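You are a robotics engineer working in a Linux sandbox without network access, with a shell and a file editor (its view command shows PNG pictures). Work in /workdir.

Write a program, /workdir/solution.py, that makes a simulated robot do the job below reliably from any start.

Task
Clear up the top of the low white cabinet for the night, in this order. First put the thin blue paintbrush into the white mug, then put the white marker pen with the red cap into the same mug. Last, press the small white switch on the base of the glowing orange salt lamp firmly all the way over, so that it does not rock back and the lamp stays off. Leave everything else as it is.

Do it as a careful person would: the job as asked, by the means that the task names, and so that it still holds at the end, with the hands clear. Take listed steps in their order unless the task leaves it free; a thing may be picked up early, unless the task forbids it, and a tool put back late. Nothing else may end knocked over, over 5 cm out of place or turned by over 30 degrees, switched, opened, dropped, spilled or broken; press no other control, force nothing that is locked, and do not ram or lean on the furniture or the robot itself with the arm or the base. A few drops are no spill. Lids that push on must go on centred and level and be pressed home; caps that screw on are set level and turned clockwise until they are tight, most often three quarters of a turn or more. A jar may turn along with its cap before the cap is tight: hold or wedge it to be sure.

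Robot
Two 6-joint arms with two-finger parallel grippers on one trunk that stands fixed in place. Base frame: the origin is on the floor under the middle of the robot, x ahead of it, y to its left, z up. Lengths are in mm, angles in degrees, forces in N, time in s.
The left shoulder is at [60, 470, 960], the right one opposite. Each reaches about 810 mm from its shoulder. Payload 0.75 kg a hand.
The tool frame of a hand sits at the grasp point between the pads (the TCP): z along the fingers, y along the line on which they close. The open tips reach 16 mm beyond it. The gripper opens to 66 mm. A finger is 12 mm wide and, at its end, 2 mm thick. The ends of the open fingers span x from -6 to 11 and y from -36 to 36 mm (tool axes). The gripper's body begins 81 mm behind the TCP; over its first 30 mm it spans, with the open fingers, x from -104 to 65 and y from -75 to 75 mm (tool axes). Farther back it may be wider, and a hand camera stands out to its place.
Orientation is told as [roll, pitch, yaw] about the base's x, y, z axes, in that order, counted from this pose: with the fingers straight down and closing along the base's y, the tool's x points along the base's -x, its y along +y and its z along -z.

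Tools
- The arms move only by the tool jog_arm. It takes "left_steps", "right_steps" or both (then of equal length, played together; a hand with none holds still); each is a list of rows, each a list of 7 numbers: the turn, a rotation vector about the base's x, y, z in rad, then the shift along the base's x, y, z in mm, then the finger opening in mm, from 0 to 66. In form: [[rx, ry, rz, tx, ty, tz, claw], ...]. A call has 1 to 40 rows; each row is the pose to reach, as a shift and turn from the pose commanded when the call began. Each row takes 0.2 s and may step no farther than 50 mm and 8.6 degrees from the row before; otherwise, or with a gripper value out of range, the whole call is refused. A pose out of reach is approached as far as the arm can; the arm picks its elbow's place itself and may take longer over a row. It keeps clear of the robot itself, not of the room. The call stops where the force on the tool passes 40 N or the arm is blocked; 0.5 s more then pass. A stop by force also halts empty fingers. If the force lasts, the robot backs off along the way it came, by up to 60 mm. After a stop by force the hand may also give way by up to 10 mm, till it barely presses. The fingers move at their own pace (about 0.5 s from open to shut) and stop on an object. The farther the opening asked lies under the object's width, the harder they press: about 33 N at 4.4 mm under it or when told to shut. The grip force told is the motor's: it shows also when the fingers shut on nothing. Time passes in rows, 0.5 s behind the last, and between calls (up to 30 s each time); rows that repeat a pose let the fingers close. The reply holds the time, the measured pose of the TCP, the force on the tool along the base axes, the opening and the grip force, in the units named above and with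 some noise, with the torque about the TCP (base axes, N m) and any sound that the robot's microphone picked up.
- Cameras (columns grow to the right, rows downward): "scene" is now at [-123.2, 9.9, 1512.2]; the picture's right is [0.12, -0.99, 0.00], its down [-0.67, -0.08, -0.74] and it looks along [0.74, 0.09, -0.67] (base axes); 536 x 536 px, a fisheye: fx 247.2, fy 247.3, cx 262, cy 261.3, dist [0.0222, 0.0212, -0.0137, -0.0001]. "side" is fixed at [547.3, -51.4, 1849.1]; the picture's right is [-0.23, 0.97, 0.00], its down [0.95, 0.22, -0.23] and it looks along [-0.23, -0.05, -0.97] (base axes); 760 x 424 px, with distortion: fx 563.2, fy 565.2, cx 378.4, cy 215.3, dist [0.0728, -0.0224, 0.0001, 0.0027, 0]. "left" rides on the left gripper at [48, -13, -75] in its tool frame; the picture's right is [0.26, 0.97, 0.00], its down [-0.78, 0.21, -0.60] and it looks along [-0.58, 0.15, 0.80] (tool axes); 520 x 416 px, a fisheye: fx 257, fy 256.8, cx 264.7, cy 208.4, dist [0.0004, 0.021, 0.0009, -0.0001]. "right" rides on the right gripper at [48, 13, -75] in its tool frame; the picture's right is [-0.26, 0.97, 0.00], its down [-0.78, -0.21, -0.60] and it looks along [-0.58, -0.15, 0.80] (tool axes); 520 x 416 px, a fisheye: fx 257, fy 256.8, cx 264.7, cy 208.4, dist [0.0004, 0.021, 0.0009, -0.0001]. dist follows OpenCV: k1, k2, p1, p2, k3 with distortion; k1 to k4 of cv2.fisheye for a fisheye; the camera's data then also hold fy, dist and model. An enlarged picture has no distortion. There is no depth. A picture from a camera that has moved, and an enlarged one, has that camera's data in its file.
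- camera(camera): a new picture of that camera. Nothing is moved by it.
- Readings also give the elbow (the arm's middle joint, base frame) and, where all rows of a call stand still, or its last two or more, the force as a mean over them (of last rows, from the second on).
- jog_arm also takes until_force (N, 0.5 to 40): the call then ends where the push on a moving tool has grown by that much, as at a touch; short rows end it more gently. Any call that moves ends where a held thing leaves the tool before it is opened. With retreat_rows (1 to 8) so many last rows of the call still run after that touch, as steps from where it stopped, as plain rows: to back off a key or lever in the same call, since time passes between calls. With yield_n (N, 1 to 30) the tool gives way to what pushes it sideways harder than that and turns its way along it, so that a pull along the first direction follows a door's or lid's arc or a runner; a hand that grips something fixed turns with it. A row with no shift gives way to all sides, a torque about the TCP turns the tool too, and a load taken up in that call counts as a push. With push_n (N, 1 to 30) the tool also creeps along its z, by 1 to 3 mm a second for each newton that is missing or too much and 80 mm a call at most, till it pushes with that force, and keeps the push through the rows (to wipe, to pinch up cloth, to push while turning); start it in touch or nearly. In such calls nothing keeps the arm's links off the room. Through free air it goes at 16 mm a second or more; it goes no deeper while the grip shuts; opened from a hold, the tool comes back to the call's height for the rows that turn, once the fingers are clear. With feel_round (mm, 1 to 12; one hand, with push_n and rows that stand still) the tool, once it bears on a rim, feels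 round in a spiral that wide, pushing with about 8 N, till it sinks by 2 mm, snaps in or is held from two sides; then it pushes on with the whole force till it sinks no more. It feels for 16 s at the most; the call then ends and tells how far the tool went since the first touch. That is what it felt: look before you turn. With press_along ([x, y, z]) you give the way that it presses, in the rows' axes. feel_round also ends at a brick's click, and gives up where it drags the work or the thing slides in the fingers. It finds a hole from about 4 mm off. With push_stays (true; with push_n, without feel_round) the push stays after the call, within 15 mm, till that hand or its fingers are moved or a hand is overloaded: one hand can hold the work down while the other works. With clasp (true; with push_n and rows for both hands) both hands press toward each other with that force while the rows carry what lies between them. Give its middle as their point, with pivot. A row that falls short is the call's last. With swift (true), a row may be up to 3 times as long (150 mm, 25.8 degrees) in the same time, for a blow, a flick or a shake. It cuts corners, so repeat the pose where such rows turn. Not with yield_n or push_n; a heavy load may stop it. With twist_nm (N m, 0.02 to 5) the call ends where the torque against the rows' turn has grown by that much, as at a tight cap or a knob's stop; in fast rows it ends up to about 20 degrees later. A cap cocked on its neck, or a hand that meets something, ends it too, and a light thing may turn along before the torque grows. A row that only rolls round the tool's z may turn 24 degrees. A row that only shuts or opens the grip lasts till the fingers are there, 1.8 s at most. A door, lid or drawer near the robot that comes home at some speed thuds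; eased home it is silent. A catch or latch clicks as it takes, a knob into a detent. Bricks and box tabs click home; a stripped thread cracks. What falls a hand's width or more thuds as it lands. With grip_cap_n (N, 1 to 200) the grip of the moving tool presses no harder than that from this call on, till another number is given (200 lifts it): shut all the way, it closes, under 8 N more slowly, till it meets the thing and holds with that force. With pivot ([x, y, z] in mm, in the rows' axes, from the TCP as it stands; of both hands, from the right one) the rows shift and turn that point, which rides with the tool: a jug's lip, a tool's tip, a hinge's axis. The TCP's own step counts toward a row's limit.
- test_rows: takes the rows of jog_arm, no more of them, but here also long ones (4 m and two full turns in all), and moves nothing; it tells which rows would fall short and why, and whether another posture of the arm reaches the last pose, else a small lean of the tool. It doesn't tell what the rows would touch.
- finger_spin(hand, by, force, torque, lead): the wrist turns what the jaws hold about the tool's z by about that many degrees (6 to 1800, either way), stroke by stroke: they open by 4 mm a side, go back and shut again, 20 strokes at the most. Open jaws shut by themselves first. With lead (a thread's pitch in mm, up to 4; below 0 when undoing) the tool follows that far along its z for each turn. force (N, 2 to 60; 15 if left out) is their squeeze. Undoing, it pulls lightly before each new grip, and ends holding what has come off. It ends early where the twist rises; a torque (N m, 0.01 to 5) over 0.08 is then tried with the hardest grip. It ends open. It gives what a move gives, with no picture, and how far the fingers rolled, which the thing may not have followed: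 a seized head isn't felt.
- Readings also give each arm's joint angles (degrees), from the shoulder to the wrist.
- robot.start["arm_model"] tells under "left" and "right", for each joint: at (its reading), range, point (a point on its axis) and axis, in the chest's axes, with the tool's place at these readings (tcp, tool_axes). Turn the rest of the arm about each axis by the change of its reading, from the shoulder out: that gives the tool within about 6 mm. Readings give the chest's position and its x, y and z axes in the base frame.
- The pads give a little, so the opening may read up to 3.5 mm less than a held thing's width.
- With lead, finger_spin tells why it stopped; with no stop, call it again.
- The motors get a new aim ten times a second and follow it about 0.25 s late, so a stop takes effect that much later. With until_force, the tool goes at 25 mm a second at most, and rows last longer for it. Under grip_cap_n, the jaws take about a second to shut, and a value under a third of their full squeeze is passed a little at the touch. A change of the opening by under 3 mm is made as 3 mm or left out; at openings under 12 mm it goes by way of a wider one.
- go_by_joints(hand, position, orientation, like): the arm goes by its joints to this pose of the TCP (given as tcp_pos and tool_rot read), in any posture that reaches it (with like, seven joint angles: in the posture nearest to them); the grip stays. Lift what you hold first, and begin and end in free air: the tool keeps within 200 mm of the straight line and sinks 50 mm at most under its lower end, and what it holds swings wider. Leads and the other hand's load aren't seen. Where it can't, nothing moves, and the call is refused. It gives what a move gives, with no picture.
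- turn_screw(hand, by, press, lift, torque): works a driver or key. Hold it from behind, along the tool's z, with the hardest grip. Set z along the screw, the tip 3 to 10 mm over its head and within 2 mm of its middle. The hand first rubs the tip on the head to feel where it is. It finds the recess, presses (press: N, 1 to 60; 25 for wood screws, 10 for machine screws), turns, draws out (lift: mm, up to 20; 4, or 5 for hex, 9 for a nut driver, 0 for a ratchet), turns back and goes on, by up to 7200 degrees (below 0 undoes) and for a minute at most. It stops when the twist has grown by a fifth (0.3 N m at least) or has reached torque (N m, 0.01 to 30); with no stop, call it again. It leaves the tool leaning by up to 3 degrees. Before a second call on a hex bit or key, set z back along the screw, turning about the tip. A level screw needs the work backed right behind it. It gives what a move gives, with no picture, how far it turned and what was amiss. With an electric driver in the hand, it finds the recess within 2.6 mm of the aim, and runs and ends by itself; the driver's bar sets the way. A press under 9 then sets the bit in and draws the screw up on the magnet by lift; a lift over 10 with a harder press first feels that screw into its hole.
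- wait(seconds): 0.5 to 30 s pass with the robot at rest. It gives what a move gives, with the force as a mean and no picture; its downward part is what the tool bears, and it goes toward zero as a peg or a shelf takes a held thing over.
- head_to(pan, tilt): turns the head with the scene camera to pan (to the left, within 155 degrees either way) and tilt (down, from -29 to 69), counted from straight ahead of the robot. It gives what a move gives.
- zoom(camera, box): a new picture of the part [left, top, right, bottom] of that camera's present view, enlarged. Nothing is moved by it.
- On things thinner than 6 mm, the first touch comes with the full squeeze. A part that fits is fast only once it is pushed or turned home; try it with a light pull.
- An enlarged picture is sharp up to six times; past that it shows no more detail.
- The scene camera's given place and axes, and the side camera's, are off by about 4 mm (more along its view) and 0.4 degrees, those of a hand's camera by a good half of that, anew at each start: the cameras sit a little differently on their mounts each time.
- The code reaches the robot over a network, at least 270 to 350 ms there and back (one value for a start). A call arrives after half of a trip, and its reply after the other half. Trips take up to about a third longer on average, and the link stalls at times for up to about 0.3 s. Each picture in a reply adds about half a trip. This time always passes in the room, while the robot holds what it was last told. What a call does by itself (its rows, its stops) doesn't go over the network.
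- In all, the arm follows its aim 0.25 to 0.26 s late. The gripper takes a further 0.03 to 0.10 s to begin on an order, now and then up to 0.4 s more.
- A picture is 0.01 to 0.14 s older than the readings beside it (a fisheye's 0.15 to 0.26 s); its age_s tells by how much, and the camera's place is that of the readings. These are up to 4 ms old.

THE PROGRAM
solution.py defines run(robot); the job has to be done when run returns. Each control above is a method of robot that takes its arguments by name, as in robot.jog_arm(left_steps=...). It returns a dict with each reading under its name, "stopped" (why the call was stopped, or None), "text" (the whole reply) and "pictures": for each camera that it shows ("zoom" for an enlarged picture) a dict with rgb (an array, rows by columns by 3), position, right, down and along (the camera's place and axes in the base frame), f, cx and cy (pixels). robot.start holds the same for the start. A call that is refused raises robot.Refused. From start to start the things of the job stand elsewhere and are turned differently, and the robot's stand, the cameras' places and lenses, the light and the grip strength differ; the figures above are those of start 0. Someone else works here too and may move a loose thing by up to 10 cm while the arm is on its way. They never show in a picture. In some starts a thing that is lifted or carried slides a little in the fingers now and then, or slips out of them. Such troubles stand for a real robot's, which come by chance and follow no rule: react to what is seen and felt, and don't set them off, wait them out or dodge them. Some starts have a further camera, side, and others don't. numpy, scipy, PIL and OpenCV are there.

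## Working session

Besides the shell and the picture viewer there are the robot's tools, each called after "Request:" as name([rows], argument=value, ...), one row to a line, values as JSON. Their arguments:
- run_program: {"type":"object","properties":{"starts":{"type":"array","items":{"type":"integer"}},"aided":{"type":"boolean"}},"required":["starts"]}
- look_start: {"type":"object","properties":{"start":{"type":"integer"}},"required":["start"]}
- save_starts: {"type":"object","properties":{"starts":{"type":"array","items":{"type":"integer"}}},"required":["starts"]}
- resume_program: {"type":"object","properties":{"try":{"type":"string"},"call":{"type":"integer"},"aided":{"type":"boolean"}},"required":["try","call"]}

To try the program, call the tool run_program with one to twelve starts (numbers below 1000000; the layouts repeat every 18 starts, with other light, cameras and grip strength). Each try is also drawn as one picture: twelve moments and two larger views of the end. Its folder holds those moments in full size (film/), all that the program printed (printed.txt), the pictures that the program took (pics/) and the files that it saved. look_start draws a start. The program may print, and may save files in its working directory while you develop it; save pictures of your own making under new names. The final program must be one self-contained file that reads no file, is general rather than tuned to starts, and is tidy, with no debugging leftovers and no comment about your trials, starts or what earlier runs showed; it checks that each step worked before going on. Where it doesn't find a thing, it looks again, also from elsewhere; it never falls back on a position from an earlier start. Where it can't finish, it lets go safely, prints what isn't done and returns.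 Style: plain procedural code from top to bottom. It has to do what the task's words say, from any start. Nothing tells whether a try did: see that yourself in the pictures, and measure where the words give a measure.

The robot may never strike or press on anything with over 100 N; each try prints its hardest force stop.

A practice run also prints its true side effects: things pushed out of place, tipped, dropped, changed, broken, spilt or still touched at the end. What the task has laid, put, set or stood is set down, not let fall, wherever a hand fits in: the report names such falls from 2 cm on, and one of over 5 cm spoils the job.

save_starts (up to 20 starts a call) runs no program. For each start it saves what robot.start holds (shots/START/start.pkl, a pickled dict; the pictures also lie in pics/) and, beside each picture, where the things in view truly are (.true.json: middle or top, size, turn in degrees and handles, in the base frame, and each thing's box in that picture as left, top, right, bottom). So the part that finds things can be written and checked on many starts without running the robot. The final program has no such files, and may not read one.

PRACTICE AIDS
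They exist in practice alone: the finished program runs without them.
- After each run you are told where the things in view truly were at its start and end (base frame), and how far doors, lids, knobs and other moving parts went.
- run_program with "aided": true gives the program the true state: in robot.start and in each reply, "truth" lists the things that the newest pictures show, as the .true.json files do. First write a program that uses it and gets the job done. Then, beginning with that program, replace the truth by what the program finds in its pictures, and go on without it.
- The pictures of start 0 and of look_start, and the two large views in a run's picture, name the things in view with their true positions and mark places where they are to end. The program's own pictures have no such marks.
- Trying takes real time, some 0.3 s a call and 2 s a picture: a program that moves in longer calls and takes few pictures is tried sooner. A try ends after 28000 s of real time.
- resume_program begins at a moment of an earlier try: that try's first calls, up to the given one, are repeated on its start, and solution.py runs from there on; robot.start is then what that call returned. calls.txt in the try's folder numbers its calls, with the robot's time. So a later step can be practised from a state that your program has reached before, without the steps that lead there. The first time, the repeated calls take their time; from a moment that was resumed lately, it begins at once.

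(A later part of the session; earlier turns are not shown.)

View /workdir/runs/016_start26/film.png

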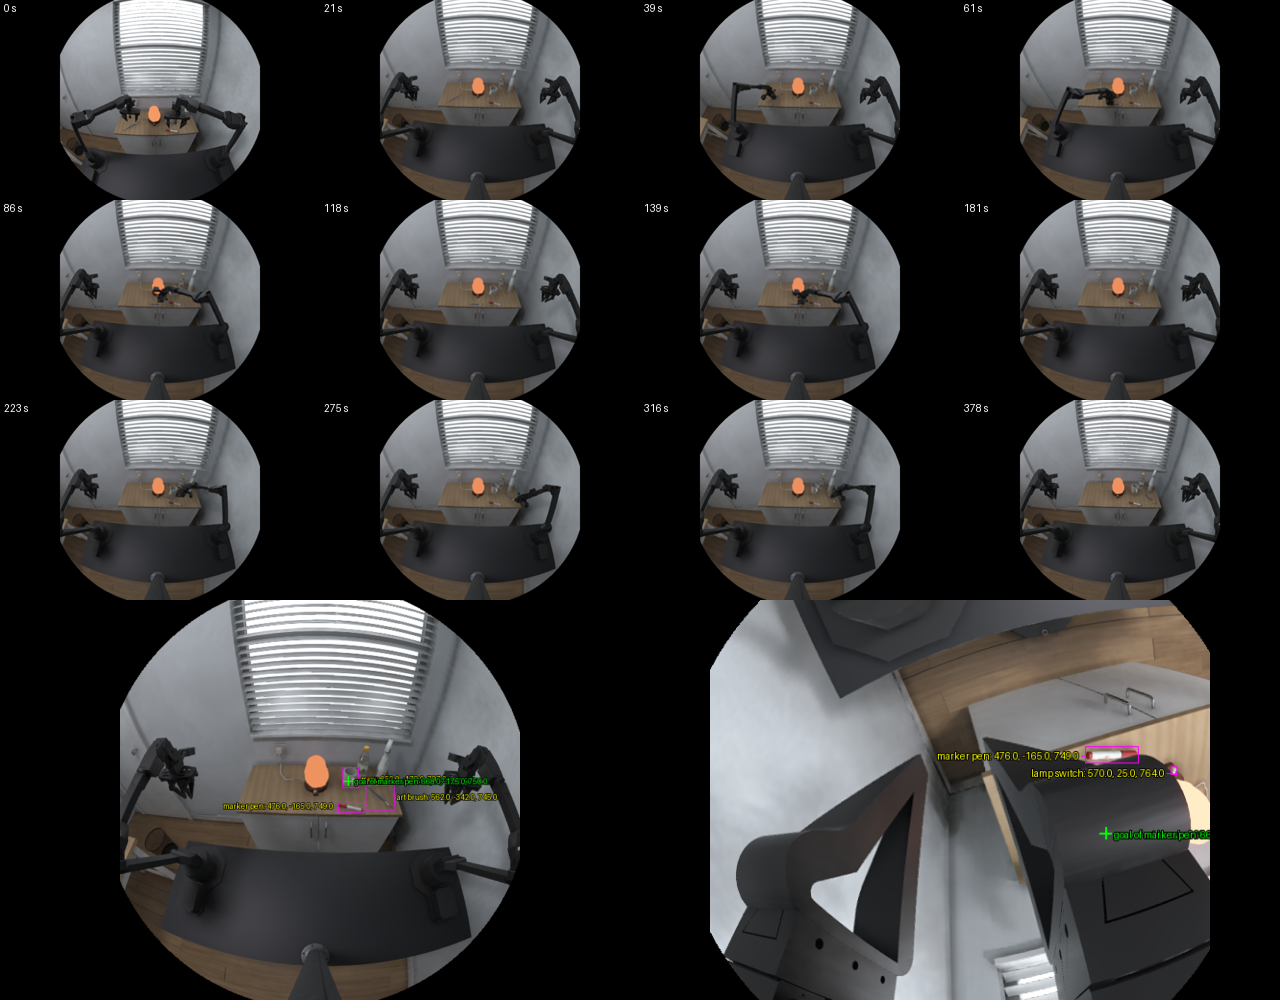

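```bash
cd /workdir && cat src/a_head.py src/b_geom.py src/c_vision.py
```

```text
"""Put the paintbrush and then the marker into the mug, and switch the salt lamp off.

The head camera surveys the cabinet top, and the hand cameras guide the fingers.  A pen that no
single arm can take to the mug is first laid down where the other arm reaches it.
Lengths are in mm, angles in degrees, and places in the base frame unless said otherwise.
"""
import cv2
import numpy as np
from scipy.spatial.transform import Rotation

# The things.  A rod runs from its tail (handle end, end plug) to its head (bristles, cap).
TOP_Z, TOP_HALF = 740.0, np.array([200.0, 455.0])
SILL_X, SIDE_WALL_Y = 165.0, -640.0
MUG_OUTER, MUG_INNER, MUG_FLOOR, MUG_RIM = 39.0, 35.0, 747.0, 835.0
LAMP_BASE, LAMP_TOP, TALL_TOP = 70.0, 945.0, 990.0
KNOB_OUT, KNOB_TRAVEL, TAB_Z = 80.0, 10.0, 760.0
RODS = {
    "brush": {"length": 225.0, "radius": 4.7, "colour": "blue",
              "parts": [(4, 164, "blue"), (168, 195, "pale")],
              "shape": ([0, 60, 120, 165, 225], [1.5, 3.6, 4.7, 3.6, 3.0]),
              "opening": 26.0, "lean": 22.0, "grip_from_top": 76.0, "lower_ends": [-1], "top-heavy": 0.4},
    "marker": {"length": 135.0, "radius": 9.0, "colour": "red",
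               "parts": [(1, 8, "red"), (12, 82, "pale"), (90, 134, "red")],
               "shape": ([0, 84, 90, 135], [8.0, 8.0, 9.0, 8.5]),
               "opening": 38.0, "lean": 8.0, "grip_from_top": 22.0, "lower_ends": [-1, 1], "top-heavy": 0.0},
}

# The robot.
SIDE = {"left": -1, "right": 1}
UPPER_ARM, FOREARM, HAND, ELBOW_BEND = 306.0, 300.0, 199.7, 11.3
JOINT_LOW = np.array([-175.0, -104, 18, -175, 5, -175])
JOINT_HIGH = np.array([175.0, 70, 178, 175, 118, 175])
JOINT_LAG = np.array([0.2, 1.0, 0.4, 0.15, 0.25, 0.1])
PLATE_MIDDLE, PLATE_HALF = np.array([-35.0, 0, 813]), np.array([205.0, 600, 20])
TIP_Z, TIP_HALF_WIDTH = 16.0, 6.0
FINGERS_DOWN = np.diag([-1.0, 1, -1])
UP = np.array([0.0, 0, 1])

# The work.
STEPS = {"brush": "put the paintbrush into the mug", "marker": "put the marker into the mug", "switch": "switch the lamp off"}
HOVER, LIFT, MUG_GAP, SEEN_LENGTH = 60.0, 40.0, 25.0, 65.0
RELAY_RISK, MOST_RISK, TRIES = 0.3, 3.0, 8
SWITCH_OPENING, HEAD_TILT, HIGH_Z = 24.0, 48.0, 1090.0
RNG = np.random.default_rng(0)


class Trouble(Exception):
    """A step did not work as planned."""


# ---------------------------------------------------------------- geometry

def unit(v):
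    return v / np.linalg.norm(v, axis=-1, keepdims=True)


def xyz(x, y, z):
    return np.stack(np.broadcast_arrays(x, y, z), -1).astype(float)


def heading(angle):
    return xyz(np.cos(np.radians(angle)), np.sin(np.radians(angle)), 0)


def grid(*axes):
    """All combinations of the values, one flat array for each axis."""
    return [a.ravel() for a in np.meshgrid(*axes, indexing="ij")]


def ramp(value, zero, one):
    return np.clip((value - zero) / (one - zero), 0, 1)


def turn_z(angle):
    return np.stack([heading(angle), heading(angle + 90), np.broadcast_to(UP, np.shape(angle) + (3,))], -1)


def turn_y(angle):
    return turn_z(angle)[..., [1, 2, 0], :][..., [1, 2, 0]]


def turned(rotation, vector):
    return (rotation @ vector[..., None])[..., 0]


def frame(first, second):
    """Axes whose first lies along `first` and whose second lies as near to `second` as it can."""
    first, third = np.broadcast_arrays(unit(first), unit(np.cross(first, second)))
    return np.stack([first, np.cross(third, first), third], -1)


def placed(poses, points):
    """The points of a thing that stands at each of the poses (x, y, yaw)."""
    return points @ np.swapaxes(turn_z(poses[..., 2]), -1, -2) + (poses * [1, 1, 0])[..., None, :]


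def segment_distances(points, starts, ends):
    """The distance of every point from every segment."""
    flat = (points.reshape(-1, 3) - starts[0]).astype(np.float32)
    along, starts = (ends - starts).astype(np.float32), (starts - starts[0]).astype(np.float32)
    reach, length = flat @ along.T - (starts * along).sum(1), (along ** 2).sum(1)
    share = np.clip(reach / length, 0, 1)
    square = (flat ** 2).sum(1)[:, None] - 2 * flat @ starts.T + (starts ** 2).sum(1) + share * (share * length - 2 * reach)
    return np.sqrt(np.maximum(square, 0)).reshape(points.shape[:-1] + (-1,))


def angle_between(first, second):
    return np.degrees(np.arccos(np.clip(first @ second, -1, 1)))


def maximise(score, guesses, jitter, rounds=20):
    """Differential evolution from a cloud of guesses: the best one and its score."""
    scores = np.concatenate([score(guesses[k:k + 1000]) for k in range(0, len(guesses), 1000)])
    for k in range(rounds):
        keep = np.argsort(-scores)[:25]
        guesses, scores = guesses[keep], scores[keep]
        parent, plus, minus = guesses[RNG.integers(len(keep), size=(3, 100))]
        young = parent + 0.6 * (plus - minus) + 0.9 ** k * np.multiply(jitter, RNG.normal(size=parent.shape))
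        guesses, scores = np.vstack([guesses, young]), np.concatenate([scores, score(young)])
    return guesses[np.argmax(scores)], scores.max()


def cloud(middle, spread, count=1000):
    return middle + np.multiply(spread, RNG.normal(size=(count, len(middle))))


# ---------------------------------------------------------------- pictures

def camera_axes(pic):
    return np.column_stack([pic["right"], pic["down"], pic["along"]])


def fisheye_radius(pic, angle):
    return angle * (1 + sum(k * angle ** (2 * n + 2) for n, k in enumerate(pic["dist"])))


def project(pic, points):
    x, y, z = np.moveaxis((points - pic["position"]) @ camera_axes(pic), -1, 0)
    if pic.get("model") == "fisheye":
        radius = np.hypot(x, y) + 1e-9
        scale = fisheye_radius(pic, np.minimum(np.arctan2(radius, z), 1.3)) / radius
    else:
        scale = 1 / np.maximum(z, 1e-3)
    return np.stack([pic["cx"] + pic["f"] * scale * x, pic["cy"] + pic.get("fy", pic["f"]) * scale * y], -1)


def pixel_rays(pic, columns, rows):
    x, y = (columns - pic["cx"]) / pic["f"], (rows - pic["cy"]) / pic.get("fy", pic["f"])
    z = 1.0
    if pic.get("model") == "fisheye":
        radius, angles = np.hypot(x, y) + 1e-9, np.linspace(0, 1.3, 100)
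        z = radius / np.tan(np.interp(radius, fisheye_radius(pic, angles), angles))
    return xyz(x, y, z) @ camera_axes(pic).T


def at_height(pic, rays, z):
    return pic["position"] + rays * ((z - pic["position"][2]) / np.minimum(rays[..., 2:], -1e-3))


def seen(pic, mask, points):
    """The mask's value where each point lies in the picture, and 0 outside it."""
    pixels = project(pic, points).astype(np.float32)
    flat = pixels.reshape(-1, pixels.shape[-2], 2)
    return cv2.remap(mask, flat, None, cv2.INTER_LINEAR).reshape(points.shape[:-1])


def with_masks(pic):
    """Add soft colour masks, with colour cast and brightness taken from the wooden top."""
    red, green, blue = cv2.split(cv2.GaussianBlur(pic["rgb"].astype(np.float32), (0, 0), 0.8) + 6)
    rg, gb, light = np.log(red / green), np.log(green / blue), np.log((red + green + blue) / 3)
    wood = (abs(rg - 0.15) < 0.1) & (abs(gb - 0.22) < 0.12) & (light > 4.2)
    if wood.mean() > 0.03:
        rg -= np.clip(np.median(rg[wood]) - 0.15, -0.06, 0.06)
        gb -= np.clip(np.median(gb[wood]) - 0.22, -0.06, 0.06)
        light -= np.median(light[wood])
    else:
        light -= np.float32(np.percentile(light, 75))
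    lit = ramp(light, -0.95, -0.6)
    masks = {"light": light,
             "blue": ramp(gb, -0.06, -0.2) * ramp(rg, 0.15, 0.05) * ramp(light, -1.7, -1.3),
             "red": ramp(rg - gb, 0.3, 0.5) * ramp(light, -1.5, -1.1),
             "pale": ramp(abs(rg) + abs(gb), 0.27, 0.15) * lit,
             "grey": ramp(abs(rg) + abs(gb), 0.4, 0.15),
             "wood": ramp(rg + gb, 0.2, 0.3) * ramp(gb, 0.08, 0.14) * ramp(rg, 0.0, 0.06) * ramp(rg, 0.33, 0.27) * lit,
             "glow": ramp(rg + gb, 0.45, 0.55) * ramp(rg, 0.22, 0.3) * ramp(light, 0.1, 0.25)}
    masks["brown"] = ramp(rg, 0.2, 0.3) * ramp(light, -0.15, -0.35) * (1 - masks["red"])
    masks["dark"] = (1 - lit) * (1 - np.maximum(masks["blue"], masks["red"]))
    for name in ("blue", "red", "pale"):
        masks[name + " match"] = 2 * masks[name] + masks["dark"] - 1
    return {**pic, **masks}


def stitched(pics):
    """One picture made of enlarged ones that were taken from the same place."""
    first = pics[0]
    corners = np.vstack([project(first, first["position"] + 1000 * pixel_rays(p, *grid([0, p["rgb"].shape[1]], [0, p["rgb"].shape[0]])))
                         for p in pics])
    low, size = corners.min(0), np.ptp(corners, axis=0).astype(int)
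    whole = {**first, "cx": first["cx"] - low[0], "cy": first["cy"] - low[1], "rgb": np.zeros((size[1], size[0], 3), np.uint8)}
    points = whole["position"] + 1000 * pixel_rays(whole, *np.meshgrid(np.arange(size[0]), np.arange(size[1])))
    for pic in pics:
        inside = seen(pic, np.ones(pic["rgb"].shape[:2], np.float32), points) > 0.999
        whole["rgb"][inside] = cv2.remap(pic["rgb"], project(pic, points).astype(np.float32), None, cv2.INTER_LINEAR)[inside]
    return whole


# ---------------------------------------------------------------- finding things

def find_glow(pic):
    """Roughly where the lit lamp stands, or None."""
    count, _, stats, middles = cv2.connectedComponentsWithStats((pic["glow"] > 0.5).astype(np.uint8))
    if count < 2 or stats[1:, 4].max() < (pic["f"] / 16) ** 2:
        return None
    return at_height(pic, pixel_rays(pic, *middles[1 + np.argmax(stats[1:, 4])]), TOP_Z + 105)


def find_top(pic, guesses):
    """The cabinet top's pose (x, y, yaw), with its x axis toward the wall."""
    def outline(margin):
        x, y = TOP_HALF + margin
        steps = np.linspace(-1, 1, 25)
        return np.vstack([xyz(x, y * steps, TOP_Z), xyz(-x, y * steps, TOP_Z - 20),
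                          xyz(x * steps, y, TOP_Z), xyz(x * steps, -y, TOP_Z)])
    inner = np.vstack([outline(-margin) for margin in (4, 12, 40, 100)])
    outer = np.vstack([outline(margin) for margin in (4, 12, 30)])

    def score(poses):
        return seen(pic, pic["wood"], placed(poses, inner)).mean(-1) - 0.7 * seen(pic, pic["wood"], placed(poses, outer)).mean(-1)
    top, fit = maximise(score, guesses, [8, 8, 1.5])
    if heading(top[2])[:2] @ top[:2] < 0:
        top[2] += 180
    return top if fit > 0.35 else None


def edge_room(top, points):
    """How far inside the cabinet top's outline each point lies."""
    return (TOP_HALF - abs((points - top * [1, 1, 0]) @ turn_z(top[2]))[..., :2]).min(-1)


def top_cells(top, step):
    x, y = grid(*[np.arange(25 - half, half - 24, step) for half in TOP_HALF])
    return placed(top, xyz(x, y, TOP_Z))


def switch_score(pic, poses):
    """Fit of the lamp's base, the tab on it and the knob.

    A pose holds the tab's x, y and outward yaw, how much too high it seems, and the knob's offset on the tab.
    """
    def mean(mask, points, slide=0):
        offset = poses[:, 3:4] * UP + slide * poses[:, 4:5] * heading(poses[:, 2] + 90)
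        return seen(pic, mask, placed(poses[:, :3], points) + offset[:, None]).mean(-1)
    x, y = grid([-6.5, -3, 0, 3, 6.5], [-4.5, -2, 2, 4.5])
    knob = np.vstack([xyz(x, y, TAB_Z + 8), xyz(8, y[:4], TAB_Z + 1.5)])
    beside = np.vstack([xyz(x, 8 * np.sign(y), TAB_Z + 8), xyz(-10.5, y, TAB_Z + 8), xyz(10.5, y, TAB_Z)])
    tab = xyz(13, *grid([-13, -6, 0, 6, 13], [TOP_Z + 4, TOP_Z + 11, TOP_Z + 17]))
    around = np.vstack([xyz(17, np.linspace(-15, 15, 7), TOP_Z), xyz(*grid([6, 12], [-19, -17, 17, 19]), TOP_Z)])
    arc = heading(np.array([-65, -55, -45, -35, -25, 25, 35, 45, 55, 65]))
    base, beyond = (xyz(-KNOB_OUT, 0, TOP_Z + z) + arc * radius for z, radius in ((5, LAMP_BASE), (0, LAMP_BASE + 5)))
    return (0.5 * (mean(pic["grey"], knob, 1) - mean(pic["grey"], beside, 1))
            + 0.25 * (mean(pic["brown"], tab) - mean(pic["brown"], around) + mean(pic["brown"], base) - mean(pic["brown"], beyond))
            - 0.01 * (poses[:, 3] / 6) ** 2 - 0.05 * np.maximum(abs(poses[:, 4]) - KNOB_TRAVEL / 2, 0))


def find_switch(pic, lamp, outward, slack=0.0):
    """The switch's pose on the lamp that stands about there, or None.  Slack allows for a hand camera's doubtful height."""
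    guesses = cloud([*lamp[:2], outward, 0, 0], [15, 15, 5, 5 * slack, 4], 12000)
    guesses[:, :2] += KNOB_OUT * heading(guesses[:, 2])[:, :2]
    pose, fit = maximise(lambda poses: switch_score(pic, poses), guesses, [1.5, 1.5, 2, slack, 1.5], 35)
    REPORT("switch", pose, round(fit, 2))
    return pose if fit > 0.45 else None


def find_mug(pic, places):
    """The middle of the mug's rim, or None: a bright ring over a pale body."""
    ring = heading(np.arange(0, 360, 10))
    body = np.vstack([ring[::3] * 30 + z * UP for z in (TOP_Z + 8, TOP_Z + 50, MUG_RIM)])

    def score(spots):
        spots = xyz(*spots.T, 0)[:, None]
        inner, rim, outer = (seen(pic, pic["light"], spots + ring * r + MUG_RIM * UP) for r in (32, 37, 42))
        ridge = np.clip(np.minimum(rim - inner, rim - outer) + 0.03, -0.1, 0.12).mean(-1) / 0.12
        return 0.7 * ridge + 0.3 * seen(pic, pic["pale"] + pic["dark"] / 2, spots + body).mean(-1)
    places = places * [1, 1, 0]
    pale = np.concatenate([seen(pic, pic["pale"], part[:, None] + body).mean(-1) for part in np.array_split(places, 10)])
    if not (pale > 0.4).any():
        return None
    spot, fit = maximise(score, places[pale > 0.4, :2], [2, 2])
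    REPORT("mug fit", round(fit, 2))
    return xyz(*spot, MUG_RIM) if fit > 0.55 else None


def find_handle(pic, mug):
    """Spots round the mug where its handle may be, as far as the picture can tell."""
    ways = heading(np.arange(0, 360, 20))
    out, z = np.array([[50, 58, 66, 71, 68, 60, 50], [823, 822, 814, 797, 778, 767, 762]])
    hidden = seen(pic, 1 - pic["wood"], mug * [1, 1, 0] + ways[:, None] * out[:, None] + z[:, None] * UP).mean(-1)
    return mug + 62 * ways[hidden > 0.75]


def lamp_middle(tab):
    return tab * [1, 1, 0] - KNOB_OUT * heading(tab[2])


def find_tall_things(pic, top, mug, tab):
    """Spots where something tall, other than the mug and the lamp, may stand and hide the wood."""
    cells = top_cells(top, 10)
    hidden = np.clip(1 - pic["wood"] - pic["dark"] - pic["glow"] - pic["brown"], 0, 1)
    column = heading(np.arange(0, 360, 60)) * 18 + np.arange(10, 170, 25)[:, None, None] * UP
    cells = cells[seen(pic, hidden, cells[:, None, None] + column).mean(-1).min(-1) > 0.6]
    for place in (mug, lamp_middle(tab)):
        cells = cells[np.linalg.norm((cells - place)[:, :2], axis=1) > 105]
    spots = []
    while len(cells):
        spots.append(cells[np.argmin(np.linalg.norm(cells - pic["position"], axis=1))])
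        cells = cells[np.linalg.norm(cells - spots[-1], axis=1) > 35]
    return np.reshape(spots, (-1, 3))


def behind_mug(pic, mug, points):
    """Whether the mug's wall hides each point."""
    entry, last = (at_height(pic, points - pic["position"], MUG_RIM) - mug)[..., :2], (points - mug)[..., :2]
    share = np.clip((entry * (entry - last)).sum(-1) / (((entry - last) ** 2).sum(-1) + 1e-9), 0, 1)
    nearest = np.linalg.norm(entry + share[..., None] * (last - entry), axis=-1)
    farthest = np.maximum(np.linalg.norm(entry, axis=-1), np.linalg.norm(last, axis=-1))
    return (points[..., 2] < MUG_RIM) & (nearest < MUG_OUTER) & (farthest > MUG_INNER)


def rod_score(pic, kind, rods, mug=None, span=(0, np.inf)):
    """Fit of each rod (middle and axis, six numbers) to the picture: 1 at best, 0 where it is out of sight.

    Only the span counts, which is measured from the tail.  What the mug hides must not show.
    """
    rod, middle, axis = RODS[kind], rods[:, None, :3], unit(rods[:, None, 3:])
    across = unit(np.cross(axis, middle - pic["position"]))
    colour, total, weight = pic[rod["colour"]], 0.0, 0.0

    def mean(mask, stations, widths, if_hidden=0):
        station, width = grid(stations, widths)
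        offset = width * np.interp(station, *rod["shape"]) + np.sign(width) * (abs(width) > 1)
        points = middle + (station - rod["length"] / 2)[:, None] * axis + offset[:, None] * across
        values = seen(pic, mask, points)
        if mug is not None:
            values = np.where(behind_mug(pic, mug, points), if_hidden * np.maximum(values, 0), values)
        return values.mean(-1)
    for start, end, name in rod["parts"]:
        first, last = max(start, span[0]), min(end, span[1])
        if first >= last:
            continue
        stations = np.linspace(first, last, int(last - first) // 8 + 2)
        if name == "pale":
            total = total + 6 * (mean(pic["pale match"], stations, [-0.6, 0, 0.6]) - mean(colour, stations, [0]))
            weight += 6
        else:
            match = mean(pic[name + " match"], stations, [-0.6, 0, 0.6], -1) - mean(colour, stations, [-1.3, 1.3])
            ends = [station for station, cut in ((start - 5, first > start), (end + 5, last < end)) if not cut]
            total = total + (len(stations) + 3) * match - 3 * mean(colour, ends, [0])
            weight += len(stations) + 3
    return total / weight


def find_lying(pic, kind, top, mug=None, slack=0.0):
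    """The rod as it lies on the top, and the fit.  Slack allows for a hand camera's doubtful height and tilt."""
    rod = RODS[kind]
    level = TOP_Z + rod["radius"]
    rows, columns = np.nonzero(pic[rod["colour"]] > 0.6)
    points = at_height(pic, pixel_rays(pic, columns, rows), level)
    points = points[edge_room(top, points) > -40]
    if len(points) < 20:
        return None, 0.0
    first, second = points[RNG.integers(len(points), size=(2, 4000))]
    axes = unit(second - first + cloud(np.zeros(3), [0.1, 0.1, 0], len(first)))
    guesses = np.hstack([first + axes * RNG.uniform(-0.5, 0.5, (len(first), 1)) * rod["length"], axes])

    def score(rods):
        return (rod_score(pic, kind, rods, mug) - 0.02 * (((rods[:, 2] - level) / 4) ** 2 + (unit(rods[:, 3:])[:, 2] / 0.06) ** 2)
                + np.minimum(edge_room(top, rods[:, :3]) + 20, 0) / 50)
    best, fit = maximise(score, guesses, [2, 2, 2 * slack, 0.02, 0.02, 0.02 * slack], 30)
    return np.append(best[:3], unit(best[3:])), fit


def find_standing(pic, kind, mug):
    """The rod as it stands in the mug, where it most likely leans from wall to wall, and the fit."""
    room = MUG_INNER - RODS[kind]["radius"]

    def rods_from(spots, end):
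        spots = spots.reshape(-1, 2, 2)
        spots = spots * np.minimum(1, (room + 4) / np.linalg.norm(spots, axis=-1, keepdims=True))
        foot = xyz(*(mug[:2] + spots[:, 0]).T, MUG_FLOOR)
        rising = unit(xyz(*(mug[:2] + spots[:, 1]).T, MUG_RIM) - foot)
        return np.hstack([foot + rising * RODS[kind]["length"] / 2, -end * rising])

    def score(rods):
        slant = np.hypot(rods[:, 3], rods[:, 4]) / abs(rods[:, 5]) * (MUG_RIM - MUG_FLOOR) / (2 * room)
        return rod_score(pic, kind, rods, mug) + RODS[kind]["top-heavy"] * (np.minimum(slant, 1) - 1)
    fits = []
    for end in (-1, 1):
        spots, fit = maximise(lambda s: score(rods_from(s, end)), cloud(np.zeros(4), room, 3000), 2)
        fits.append((rods_from(spots, end)[0], fit))
    return max(fits, key=lambda pair: pair[1])


def find_held(pic, kind, hold, end, place, axes):
    """The lower tip of the held rod, which may have turned or slid a little in the fingers, and the fit."""
    length, pads = RODS[kind]["length"], TIP_Z * UP
    span = (0, SEEN_LENGTH) if end < 0 else (length - SEEN_LENGTH, length)

    def rods_from(errors):
        pivot, middle = turn_y(7 * errors[:, 0]), hold[:3] + 4 * errors[:, 1:2] * hold[3:]
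        holds = np.hstack([pads + turned(pivot, middle - pads), turned(pivot, hold[3:])])
        return carried(holds, place + [10, 10, 3] * errors[:, 2:5], Rotation.from_rotvec(np.radians(3 * errors[:, 5:])).as_matrix() @ axes)
    errors, fit = maximise(lambda e: rod_score(pic, kind, rods_from(e), span=span) - 0.01 * (e ** 2).sum(-1),
                           cloud(np.zeros(8), 1.3, 8000), 0.15, 40)
    rod = rods_from(errors[None])[0]
    REPORT("    held errors", errors * [7, 4, 10, 10, 3, 3, 3, 3], MARK("held", pic, rod_points(kind, rod, 10), rod_points(kind, carried(hold, place, axes), 10)))
    return rod[:3] + end * length / 2 * rod[3:], fit


def shows_before_mug(pic, kind, mug):
    """Whether the rod's colour shows in front of the mug's wall, where a rod that is inside is hidden."""
    rows, columns = np.nonzero(pic[RODS[kind]["colour"]] > 0.6)
    toward = unit((pic["position"] - mug) * [1, 1, 0])
    near, across, _ = ((at_height(pic, pixel_rays(pic, columns, rows), MUG_RIM) - mug) @ frame(toward, np.cross(UP, toward))).T
    return np.count_nonzero((np.hypot(near, across) > MUG_OUTER + 3) & (near > 15) & (near < 130) & (abs(across) < 60)) > 20
```

```bash
cd /workdir && cat src/d_arm.py src/e_plan.py
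```

```text
# ---------------------------------------------------------------- the arms' geometry

def shoulder(hand):
    return xyz(60, -470 * SIDE[hand], 960)


def forward(hand, joints):
    """The TCP, the tool's axes and the elbow at these joint angles."""
    swing, lean, bend, twist, pitch, roll = np.moveaxis(joints, -1, 0)
    base = turn_z(SIDE[hand] * swing)
    elbow = shoulder(hand) + UPPER_ARM * (base @ turn_y(lean + ELBOW_BEND))[..., 2]
    forearm = base @ turn_y(lean + bend)
    axes = forearm @ turn_z(SIDE[hand] * twist) @ turn_y(pitch) @ turn_z(SIDE[hand] * roll)
    return elbow + FOREARM * forearm[..., 2] + HAND * axes[..., 2], axes, elbow


def inverse(hand, place, axes):
    """The joint angles for a tool pose.  Out of reach, the elbow's angle lies beyond its limit."""
    x, y, z = np.moveaxis(place - HAND * axes[..., 2] - shoulder(hand), -1, 0)
    span = np.sqrt(x * x + y * y + z * z)
    lean = np.degrees(np.arctan2(np.hypot(x, y), z)
                      - np.arccos(np.clip((UPPER_ARM ** 2 + span ** 2 - FOREARM ** 2) / (2 * UPPER_ARM * span), -1, 1)))
    bend = np.degrees(np.arccos(np.clip((span ** 2 - UPPER_ARM ** 2 - FOREARM ** 2) / (2 * UPPER_ARM * FOREARM), -1, 1)))
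    swing = np.degrees(np.arctan2(y, x))
    wrist = np.swapaxes(turn_z(swing) @ turn_y(lean + bend), -1, -2) @ axes
    twist, pitch, roll = np.degrees([np.arctan2(wrist[..., 1, 2], wrist[..., 0, 2]), np.arccos(np.clip(wrist[..., 2, 2], -1, 1)),
                                     np.arctan2(wrist[..., 2, 1], -wrist[..., 2, 0])])
    bend = bend + ELBOW_BEND - np.maximum(span - UPPER_ARM - FOREARM, 0) / 2
    return np.stack([SIDE[hand] * swing, lean - ELBOW_BEND, bend, SIDE[hand] * twist, pitch, SIDE[hand] * roll], -1)


def hand_balls(hand, opening):
    """Balls (x, y, z, radius) in the tool frame that cover the hand.  The first six are the finger ends."""
    fingers = [(x, side * (opening / 2 + y), z, radius)
               for x, y, z, radius in [(0, 1, 11, 5), (1, 3, -3, 9), (0, 6, -22, 15), (-13, 9, -46, 15), (13, 9, -46, 15), (0, 10, -68, 22)]
               for side in (-1, 1)]
    rail = [(-4, y, -92, 25) for y in (-58, -20, 20, 58)]
    cameras = [(-83, 0, -112, 30), (-45, 0, -120, 22), (58, 16 * SIDE[hand], -85, 14)]
    return np.array(fingers + rail + cameras + [(0, 0, z, 40) for z in (-130, -165, -200)])


def rod_points(kind, rods, count):
    return rods[..., None, :3] + np.linspace(-0.5, 0.5, count)[:, None] * RODS[kind]["length"] * rods[..., None, 3:]


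def laid_level(kind, rod, station):
    """The rod laid level on the top, with its point at `station` from the middle kept in place."""
    axis = unit(rod[3:] * [1, 1, 0])
    x, y, _ = rod[:3] + station * (rod[3:] - axis)
    return np.append(xyz(x, y, TOP_Z + RODS[kind]["radius"]), axis)


def carried(hold, place, axes):
    """Where the rod is, given its pose in the tool frame (the hold) and the tool's pose."""
    return np.concatenate([place + turned(axes, hold[..., :3]), turned(axes, hold[..., 3:])], -1)


def tool_pose(hold, rod, toward):
    """The tool pose that puts the held rod there, with the fingers pointing as nearly `toward` as they can."""
    axes = frame(rod[..., 3:], toward) @ np.swapaxes(frame(hold[..., 3:], UP), -1, -2)
    return rod[..., :3] - turned(axes, hold[..., :3]), axes


def hold_of(kind, station, tilt, flip):
    """The hold on a lying rod, taken `station` from its middle with the finger tips on the top."""
    cos, sin = np.cos(np.radians(tilt)), np.sin(np.radians(tilt))
    axis = xyz(flip * cos, 0, sin)
    between_pads = xyz(0, 0, TIP_Z + (TIP_HALF_WIDTH * abs(sin) - RODS[kind]["radius"]) / cos)
    return np.concatenate([between_pads - np.asarray(station)[..., None] * axis, axis], -1)


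def lying_pose(hold, rod, bank):
    """The tool pose on a lying rod, with the hand banked about the rod by that angle."""
    return tool_pose(hold, rod, np.tan(np.radians(bank))[..., None] * np.cross(UP, rod[..., 3:]) - UP)


# ---------------------------------------------------------------- planning

def obstacles(world, apart_from=None):
    """Capsules (start, end, radius) round everything that stands or lies on the top."""
    def posts(spots, low, high, radius):
        return [(xyz(x, y, low), xyz(x, y, high), radius) for x, y in np.reshape(spots, (-1, 3))[:, :2]]
    capsules = posts(lamp_middle(world["tab"]), TOP_Z, LAMP_TOP - LAMP_BASE, LAMP_BASE)
    capsules += posts(world["tall"], TOP_Z, TALL_TOP, 25)
    capsules += posts(world["mug"] + 36 * heading(np.arange(0, 360, 30)), TOP_Z, MUG_RIM - 3, 3)
    capsules += posts(world["handle"], TOP_Z, MUG_RIM - 22, 12)
    if apart_from != "switch":
        capsules += posts(world["tab"], TOP_Z, TAB_Z - 8, 17)
    for kind, rod in world["rods"].items():
        if kind != apart_from:
            capsules.append((*rod_points(kind, rod, 2), RODS[kind]["radius"]))
    return [np.array(column) for column in zip(*capsules)]


def room_round(world, things, points):
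    """How far each point is from the things, the walls and the robot's base plate."""
    starts, ends, radii = things
    local = (points - world["top"] * [1, 1, 0]) @ turn_z(world["top"][2])
    return np.minimum.reduce([(segment_distances(points, starts, ends) - radii).min(-1),
                              SILL_X - local[..., 0], local[..., 1] - SIDE_WALL_Y,
                              (abs(points - PLATE_MIDDLE) - PLATE_HALF).max(-1)])


def risk(margin):
    """A cost that is 1 where a margin is used up and fades as it grows to the error expected (margin 1)."""
    return np.exp(-3 * np.maximum(margin, 0)) - 3 * np.minimum(margin, 0)


def limit_risk(joints):
    return risk(np.minimum(joints - JOINT_LOW, JOINT_HIGH - joints).min(-1) / 14)


def joints_risk(world, things, hand, joints, opening, load=None, watched=None):
    """The risk of a posture: joint limits, what the hand and its load (kind, hold) come near, a blocked view."""
    place, axes, elbow = forward(hand, joints)
    balls = hand_balls(hand, opening)
    wrist = place - HAND * axes[..., 2]
    points = np.concatenate([place[..., None, :] + balls[:, :3] @ np.swapaxes(axes, -1, -2),
                             wrist[..., None, :] + np.array([[0.2], [0.5]]) * (elbow - wrist)[..., None, :]], -2)
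    radii = np.append(balls[:, 3], [35, 35])
    error = 8 + 0.08 * np.minimum(np.linalg.norm(points - place[..., None, :], axis=-1), 200)
    total = (limit_risk(joints) + risk(((room_round(world, things, points) - radii) / error).min(-1) * 0.7)
             + risk(((points[..., 2] - TOP_Z - radii) / error)[..., 6:].min(-1)))
    if watched is not None:
        sight = segment_distances(points, np.broadcast_to(world["wide"]["position"], watched.shape), watched).min(-1)
        total = total + risk((sight - radii).min(-1) / 30)
    if load is not None:
        kind, hold = load
        points = rod_points(kind, carried(hold, place, axes), 9)
        total = total + risk((room_round(world, things, points).min(-1) - RODS[kind]["radius"]) / 15)
    return total


def line_risk(world, things, hand, places, axes, opening, load=None, watched=None):
    """The worst risk on the way through these places, which the tool passes without turning."""
    joints = inverse(hand, np.array(places), axes)
    flipping = np.maximum(abs(np.diff(joints, axis=0)).max((0, -1)) - 50, 0) / 30
    return joints_risk(world, things, hand, joints, opening, load, watched).max(0) + flipping


def lying_risk(world, things, hand, kind, hold, rod, bank):
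    place, axes = lying_pose(hold, rod, bank)
    return line_risk(world, things, hand, [place, place + HOVER * UP], axes, RODS[kind]["opening"])


def mug_poses(world, kind, hold, end, way):
    """The tool's places over the mug and down in it, and its axes.

    A way holds the fingers' heading, the rod's lean along and across that, and its offset from the mug's axis.
    """
    facing, lean, side_lean, x, y = np.moveaxis(way, -1, 0)
    slope = np.tan(np.radians(lean))[..., None] * heading(facing) + np.tan(np.radians(side_lean))[..., None] * heading(facing + 90)
    above = world["mug"] + xyz(x, y, MUG_GAP)
    foot = world["mug"] + xyz(x, y, MUG_FLOOR - MUG_RIM) - slope * (MUG_RIM - MUG_FLOOR) / 2
    rising = unit(slope + UP)
    rod = np.concatenate([foot + rising * RODS[kind]["length"] / 2, -end * rising], -1)
    place, axes = tool_pose(hold, rod, heading(facing))
    return place + above - foot, place, axes


def mug_risk(world, things, hand, kind, hold, end, way):
    over, inside, axes = mug_poses(world, kind, hold, end, way)
    places = [over, 0.7 * over + 0.3 * inside, 0.35 * over + 0.65 * inside, inside]
    return (line_risk(world, things, hand, places, axes, 2 * RODS[kind]["radius"], (kind, hold))
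            + line_risk(world, things, hand, [inside, inside + retreat(axes)], axes, RODS[kind]["opening"]) / 2
            + joints_risk(world, things, hand, inverse(hand, over, axes), 10, watched=world["mug"] + xyz(0, 0, [MUG_GAP, 70])) / 2
            + 0.1 * (((way[..., 1] - RODS[kind]["lean"]) / 12) ** 2 + (way[..., 2] / 15) ** 2)
            + np.maximum(np.hypot(way[..., 3], way[..., 4]) + RODS[kind]["radius"] - MUG_INNER, 0))


def retreat(axes):
    return 25 * UP - 50 * axes[..., 2]


def grip_risk(tilt, bank):
    """A slanted hand holds a lying rod less surely."""
    return 0.1 * ((tilt / 32) ** 4 + (bank / 8) ** 2)


def way_guesses(world, hand, kind, count):
    x, y, _ = world["mug"] - shoulder(hand)
    return cloud([np.degrees(np.arctan2(y, x)), RODS[kind]["lean"], 0, 0, 0], [70, 6, 4, 8, 8], count)


def top_station(kind, end):
    return -end * (RODS[kind]["length"] / 2 - RODS[kind]["grip_from_top"])


def plan_direct(world, kind, hand, end, flip):
    """The best way for one hand to pick the rod up and stand it in the mug on the given end."""
    things = obstacles(world, kind)

    def score(p):
        tilt, bank = np.clip(p[:, 0], -60, 60), p[:, 1]
        hold = hold_of(kind, top_station(kind, end), tilt, flip)
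        return -(grip_risk(tilt, bank) + lying_risk(world, things, hand, kind, hold, world["rods"][kind], bank)
                 + mug_risk(world, things, hand, kind, hold, end, p[:, 2:]))
    guesses = np.hstack([cloud([20 * end, 0], [18, 5], 400), way_guesses(world, hand, kind, 400)])
    p, value = maximise(score, guesses, [3, 1, 6, 2, 2, 2, 2], 15)
    return {"hand": hand, "hold": hold_of(kind, top_station(kind, end), p[0], flip), "bank": p[1], "end": end,
            "risk": 0.03 * (end > 0) - value}


def lying_at(kind, spots):
    return np.concatenate([xyz(spots[..., 0], spots[..., 1], TOP_Z + RODS[kind]["radius"]), heading(spots[..., 2])], -1)


def spot_risk(world, things, kind, rod):
    """How unsafe a place is for a rod to lie: near an edge, a thing or anything else that hides the wood."""
    points = rod_points(kind, rod, 9)
    strip = points[..., None, :] + np.array([[-18], [0], [18]]) * np.cross(UP, rod[..., None, None, 3:])
    strip = strip.reshape(*rod.shape[:-1], -1, 3)
    vacated = segment_distances(strip, *rod_points(kind, world["rods"][kind], 2)[:, None])[..., 0] < 25
    covered = np.where(vacated, 0, 1 - seen(world["view"], world["view"]["wood"], strip))
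    return (risk(edge_room(world["top"], points).min(-1) / 60) + risk(room_round(world, things, points).min(-1) / 50)
            + 3 * covered.mean(-1))


def plan_relay(world, kind, hand, flip, taker, end, taker_flip):
    """The best way for one hand to lay the rod where the taker can pick it up for the mug."""
    things = obstacles(world, kind)
    half = RODS[kind]["length"] / 2

    def score(p):
        station, tilt, bank, lay_bank, taker_tilt, taker_bank = np.clip(p[:, :6], -60, 60).T
        laid = lying_at(kind, p[:, 6:9])
        hold, taker_hold = hold_of(kind, station, tilt, flip), hold_of(kind, top_station(kind, end), taker_tilt, taker_flip)
        return -(grip_risk(tilt, bank) + grip_risk(0, lay_bank) / 2 + grip_risk(taker_tilt, taker_bank) + 0.2 * (station / half) ** 2
                 + lying_risk(world, things, hand, kind, hold, world["rods"][kind], bank)
                 + lying_risk(world, things, hand, kind, hold, laid, lay_bank) + spot_risk(world, things, kind, laid)
                 + lying_risk(world, things, taker, kind, taker_hold, laid, taker_bank)
                 + mug_risk(world, things, taker, kind, taker_hold, end, p[:, 9:]))
    cells = top_cells(world["top"], 20)
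    spots = xyz(*cells[RNG.integers(len(cells), size=6000), :2].T, RNG.uniform(0, 360, 6000))
    laid = lying_at(kind, spots)
    remoteness = np.maximum(*(np.linalg.norm(laid[:, :3] - shoulder(h), axis=1) for h in (hand, taker)))
    spots = spots[np.argsort(spot_risk(world, things, kind, laid) + np.maximum(remoteness - 600, 0) / 100)[:300]]
    guesses = np.hstack([cloud([0, 0, 0, 0, 20 * end, 0], [15, 20, 3, 3, 12, 3], 900), np.tile(spots, (3, 1)),
                         way_guesses(world, taker, kind, 900)])
    p, value = maximise(score, guesses, [6, 5, 2, 2, 5, 2, 10, 15, 8, 10, 2, 2, 2, 2], 35)
    return {"hand": hand, "hold": hold_of(kind, p[0], p[1], flip), "bank": p[2], "laid": lying_at(kind, p[6:9]), "lay bank": p[3],
            "risk": RELAY_RISK - value}


def plan_rest(world, kind, hand, hold, home):
    """A free place near its old one for the held rod, and the hand's bank there."""
    things = obstacles(world, kind)
    old = np.array([*home[:2], np.degrees(np.arctan2(home[4], home[3])), 0])

    def score(p):
        laid = lying_at(kind, p)
        return -(lying_risk(world, things, hand, kind, hold, laid, p[:, 3]) + spot_risk(world, things, kind, laid)
                 + (((p - old) / [120, 120, 60, 25]) ** 2).sum(-1))
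    p, _ = maximise(score, cloud(old, [50, 50, 20, 3], 600), [8, 8, 4, 2], 12)
    return lying_at(kind, p), p[3]


def plan_pick(world, kind):
    """The least risky plan for a lying rod: straight to the mug, or by way of a better place on the top."""
    def distance(hand, place):
        return np.linalg.norm(place[:3] - shoulder(hand))
    taker = min(SIDE, key=lambda hand: distance(hand, world["mug"]))
    ends = RODS[kind]["lower_ends"]
    plans = [plan_direct(world, kind, taker, end, flip) for end in ends for flip in (-1, 1)]
    if min(plan["risk"] for plan in plans) > 2 * RELAY_RISK:
        plans += [plan_relay(world, kind, hand, flip, taker, ends[0], taker_flip)
                  for hand in SIDE if distance(hand, world["rods"][kind]) < 760 for flip in (-1, 1) for taker_flip in (-1, 1)]
    REPORT("plans", kind, np.array([plan["risk"] for plan in plans]))
    return min(plans, key=lambda plan: plan["risk"])


def plan_way(world, kind, hand, hold, end):
    """The best way into the mug for a rod that is in the hand."""
    things = obstacles(world, kind)
    now = joints_of(world, hand)

    def score(ways):
        over, _, axes = mug_poses(world, kind, hold, end, ways)
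        return -mug_risk(world, things, hand, kind, hold, end, ways) - abs(inverse(hand, over, axes) - now).sum(-1) / 4000
    way, value = maximise(score, way_guesses(world, hand, kind, 1000), [6, 2, 2, 2, 2])
    REPORT("way", way, round(-value, 2))
    if -value > MOST_RISK:
        raise Trouble(f"there is no safe way to bring the {kind} into the mug")
    return way


def switch_pose(world, pitch, swing):
    """The tool pose with the open fingers astride the knob: the far one on the tab, the one that pushes a little higher."""
    tab = world["tab"]
    bank = Rotation.from_rotvec(world["side"] * np.radians(5) * heading(tab[2])).as_matrix()
    axes = bank @ turn_z(tab[2] + 180 + swing) @ turn_y(-pitch) @ FINGERS_DOWN
    corner = placed(tab, xyz(5, [world["knob"]], TAB_Z + 1))[0]
    return corner - axes @ [TIP_HALF_WIDTH, 0, TIP_Z], axes


def switch_way(world):
    return -world["side"] * heading(world["tab"][2] + 90)


def plan_switch(world):
    """The hand, and the pitch and swing of its fingers, that are best for the switch."""
    things = obstacles(world, "switch")
    pitch, swing = grid(np.arange(36.0, 55, 3), np.arange(-21.0, 22, 3))
    place, axes = switch_pose(world, pitch, swing)
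    choices = []
    for hand in SIDE:
        risks = (line_risk(world, things, hand, [place + HOVER * unit(UP - axes[..., 2]), place - 25 * axes[..., 2]], axes, SWITCH_OPENING)
                 + limit_risk(inverse(hand, np.array([place, place + SWITCH_OPENING * switch_way(world)]), axes)).max(0)
                 + ((pitch - 45) / 25) ** 2 + (swing / 25) ** 2)
        choices.append((risks.min(), hand, pitch[risks.argmin()], swing[risks.argmin()]))
    REPORT("switch plan", [(round(c[0], 2), c[1], int(c[2]), int(c[3])) for c in choices])
    return min(choices)[1:]


def plan_path(world, hand, goal, load):
    """A path of joint angles round the things.  A load is kept low and over the top."""
    things, start = obstacles(world, load and load[0]), joints_of(world, hand)
    share = np.linspace(0, 1, 30)[:, None]

    def paths(bends):
        return (start + share * (goal - start) + np.sin(np.pi * share) * bends[..., None, :6]
                + np.sin(2 * np.pi * share) * bends[..., None, 6:])

    def score(bends):
        joints = paths(bends)
        place, axes, _ = forward(hand, joints)
        risks = joints_risk(world, things, hand, joints, world["opening"][hand], load) + risk((place[..., 2] - TOP_Z - TIP_Z) / 30)
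        if load:
            rod = carried(load[1], place, axes)
            risks += (risk((rod_points(load[0], rod, 2)[..., 2].min(-1) - TOP_Z) / 30) + (rod[..., 2] - TOP_Z) / 1500
                      + 0.15 * ramp(edge_room(world["top"], rod[..., :3]), 140, -40))
        return -(risks + risks ** 2).mean(-1) - 2e-5 * (bends ** 2).sum(-1)
    bends, value = maximise(score, np.vstack([np.zeros(12), cloud(np.zeros(12), np.repeat([18, 7], 6), 300)]), 2, 15)
    REPORT("path", hand, round(-value, 2), "worst", round(joints_risk(world, things, hand, paths(bends), world["opening"][hand], load).max(), 2), bends)
    return paths(bends)
```

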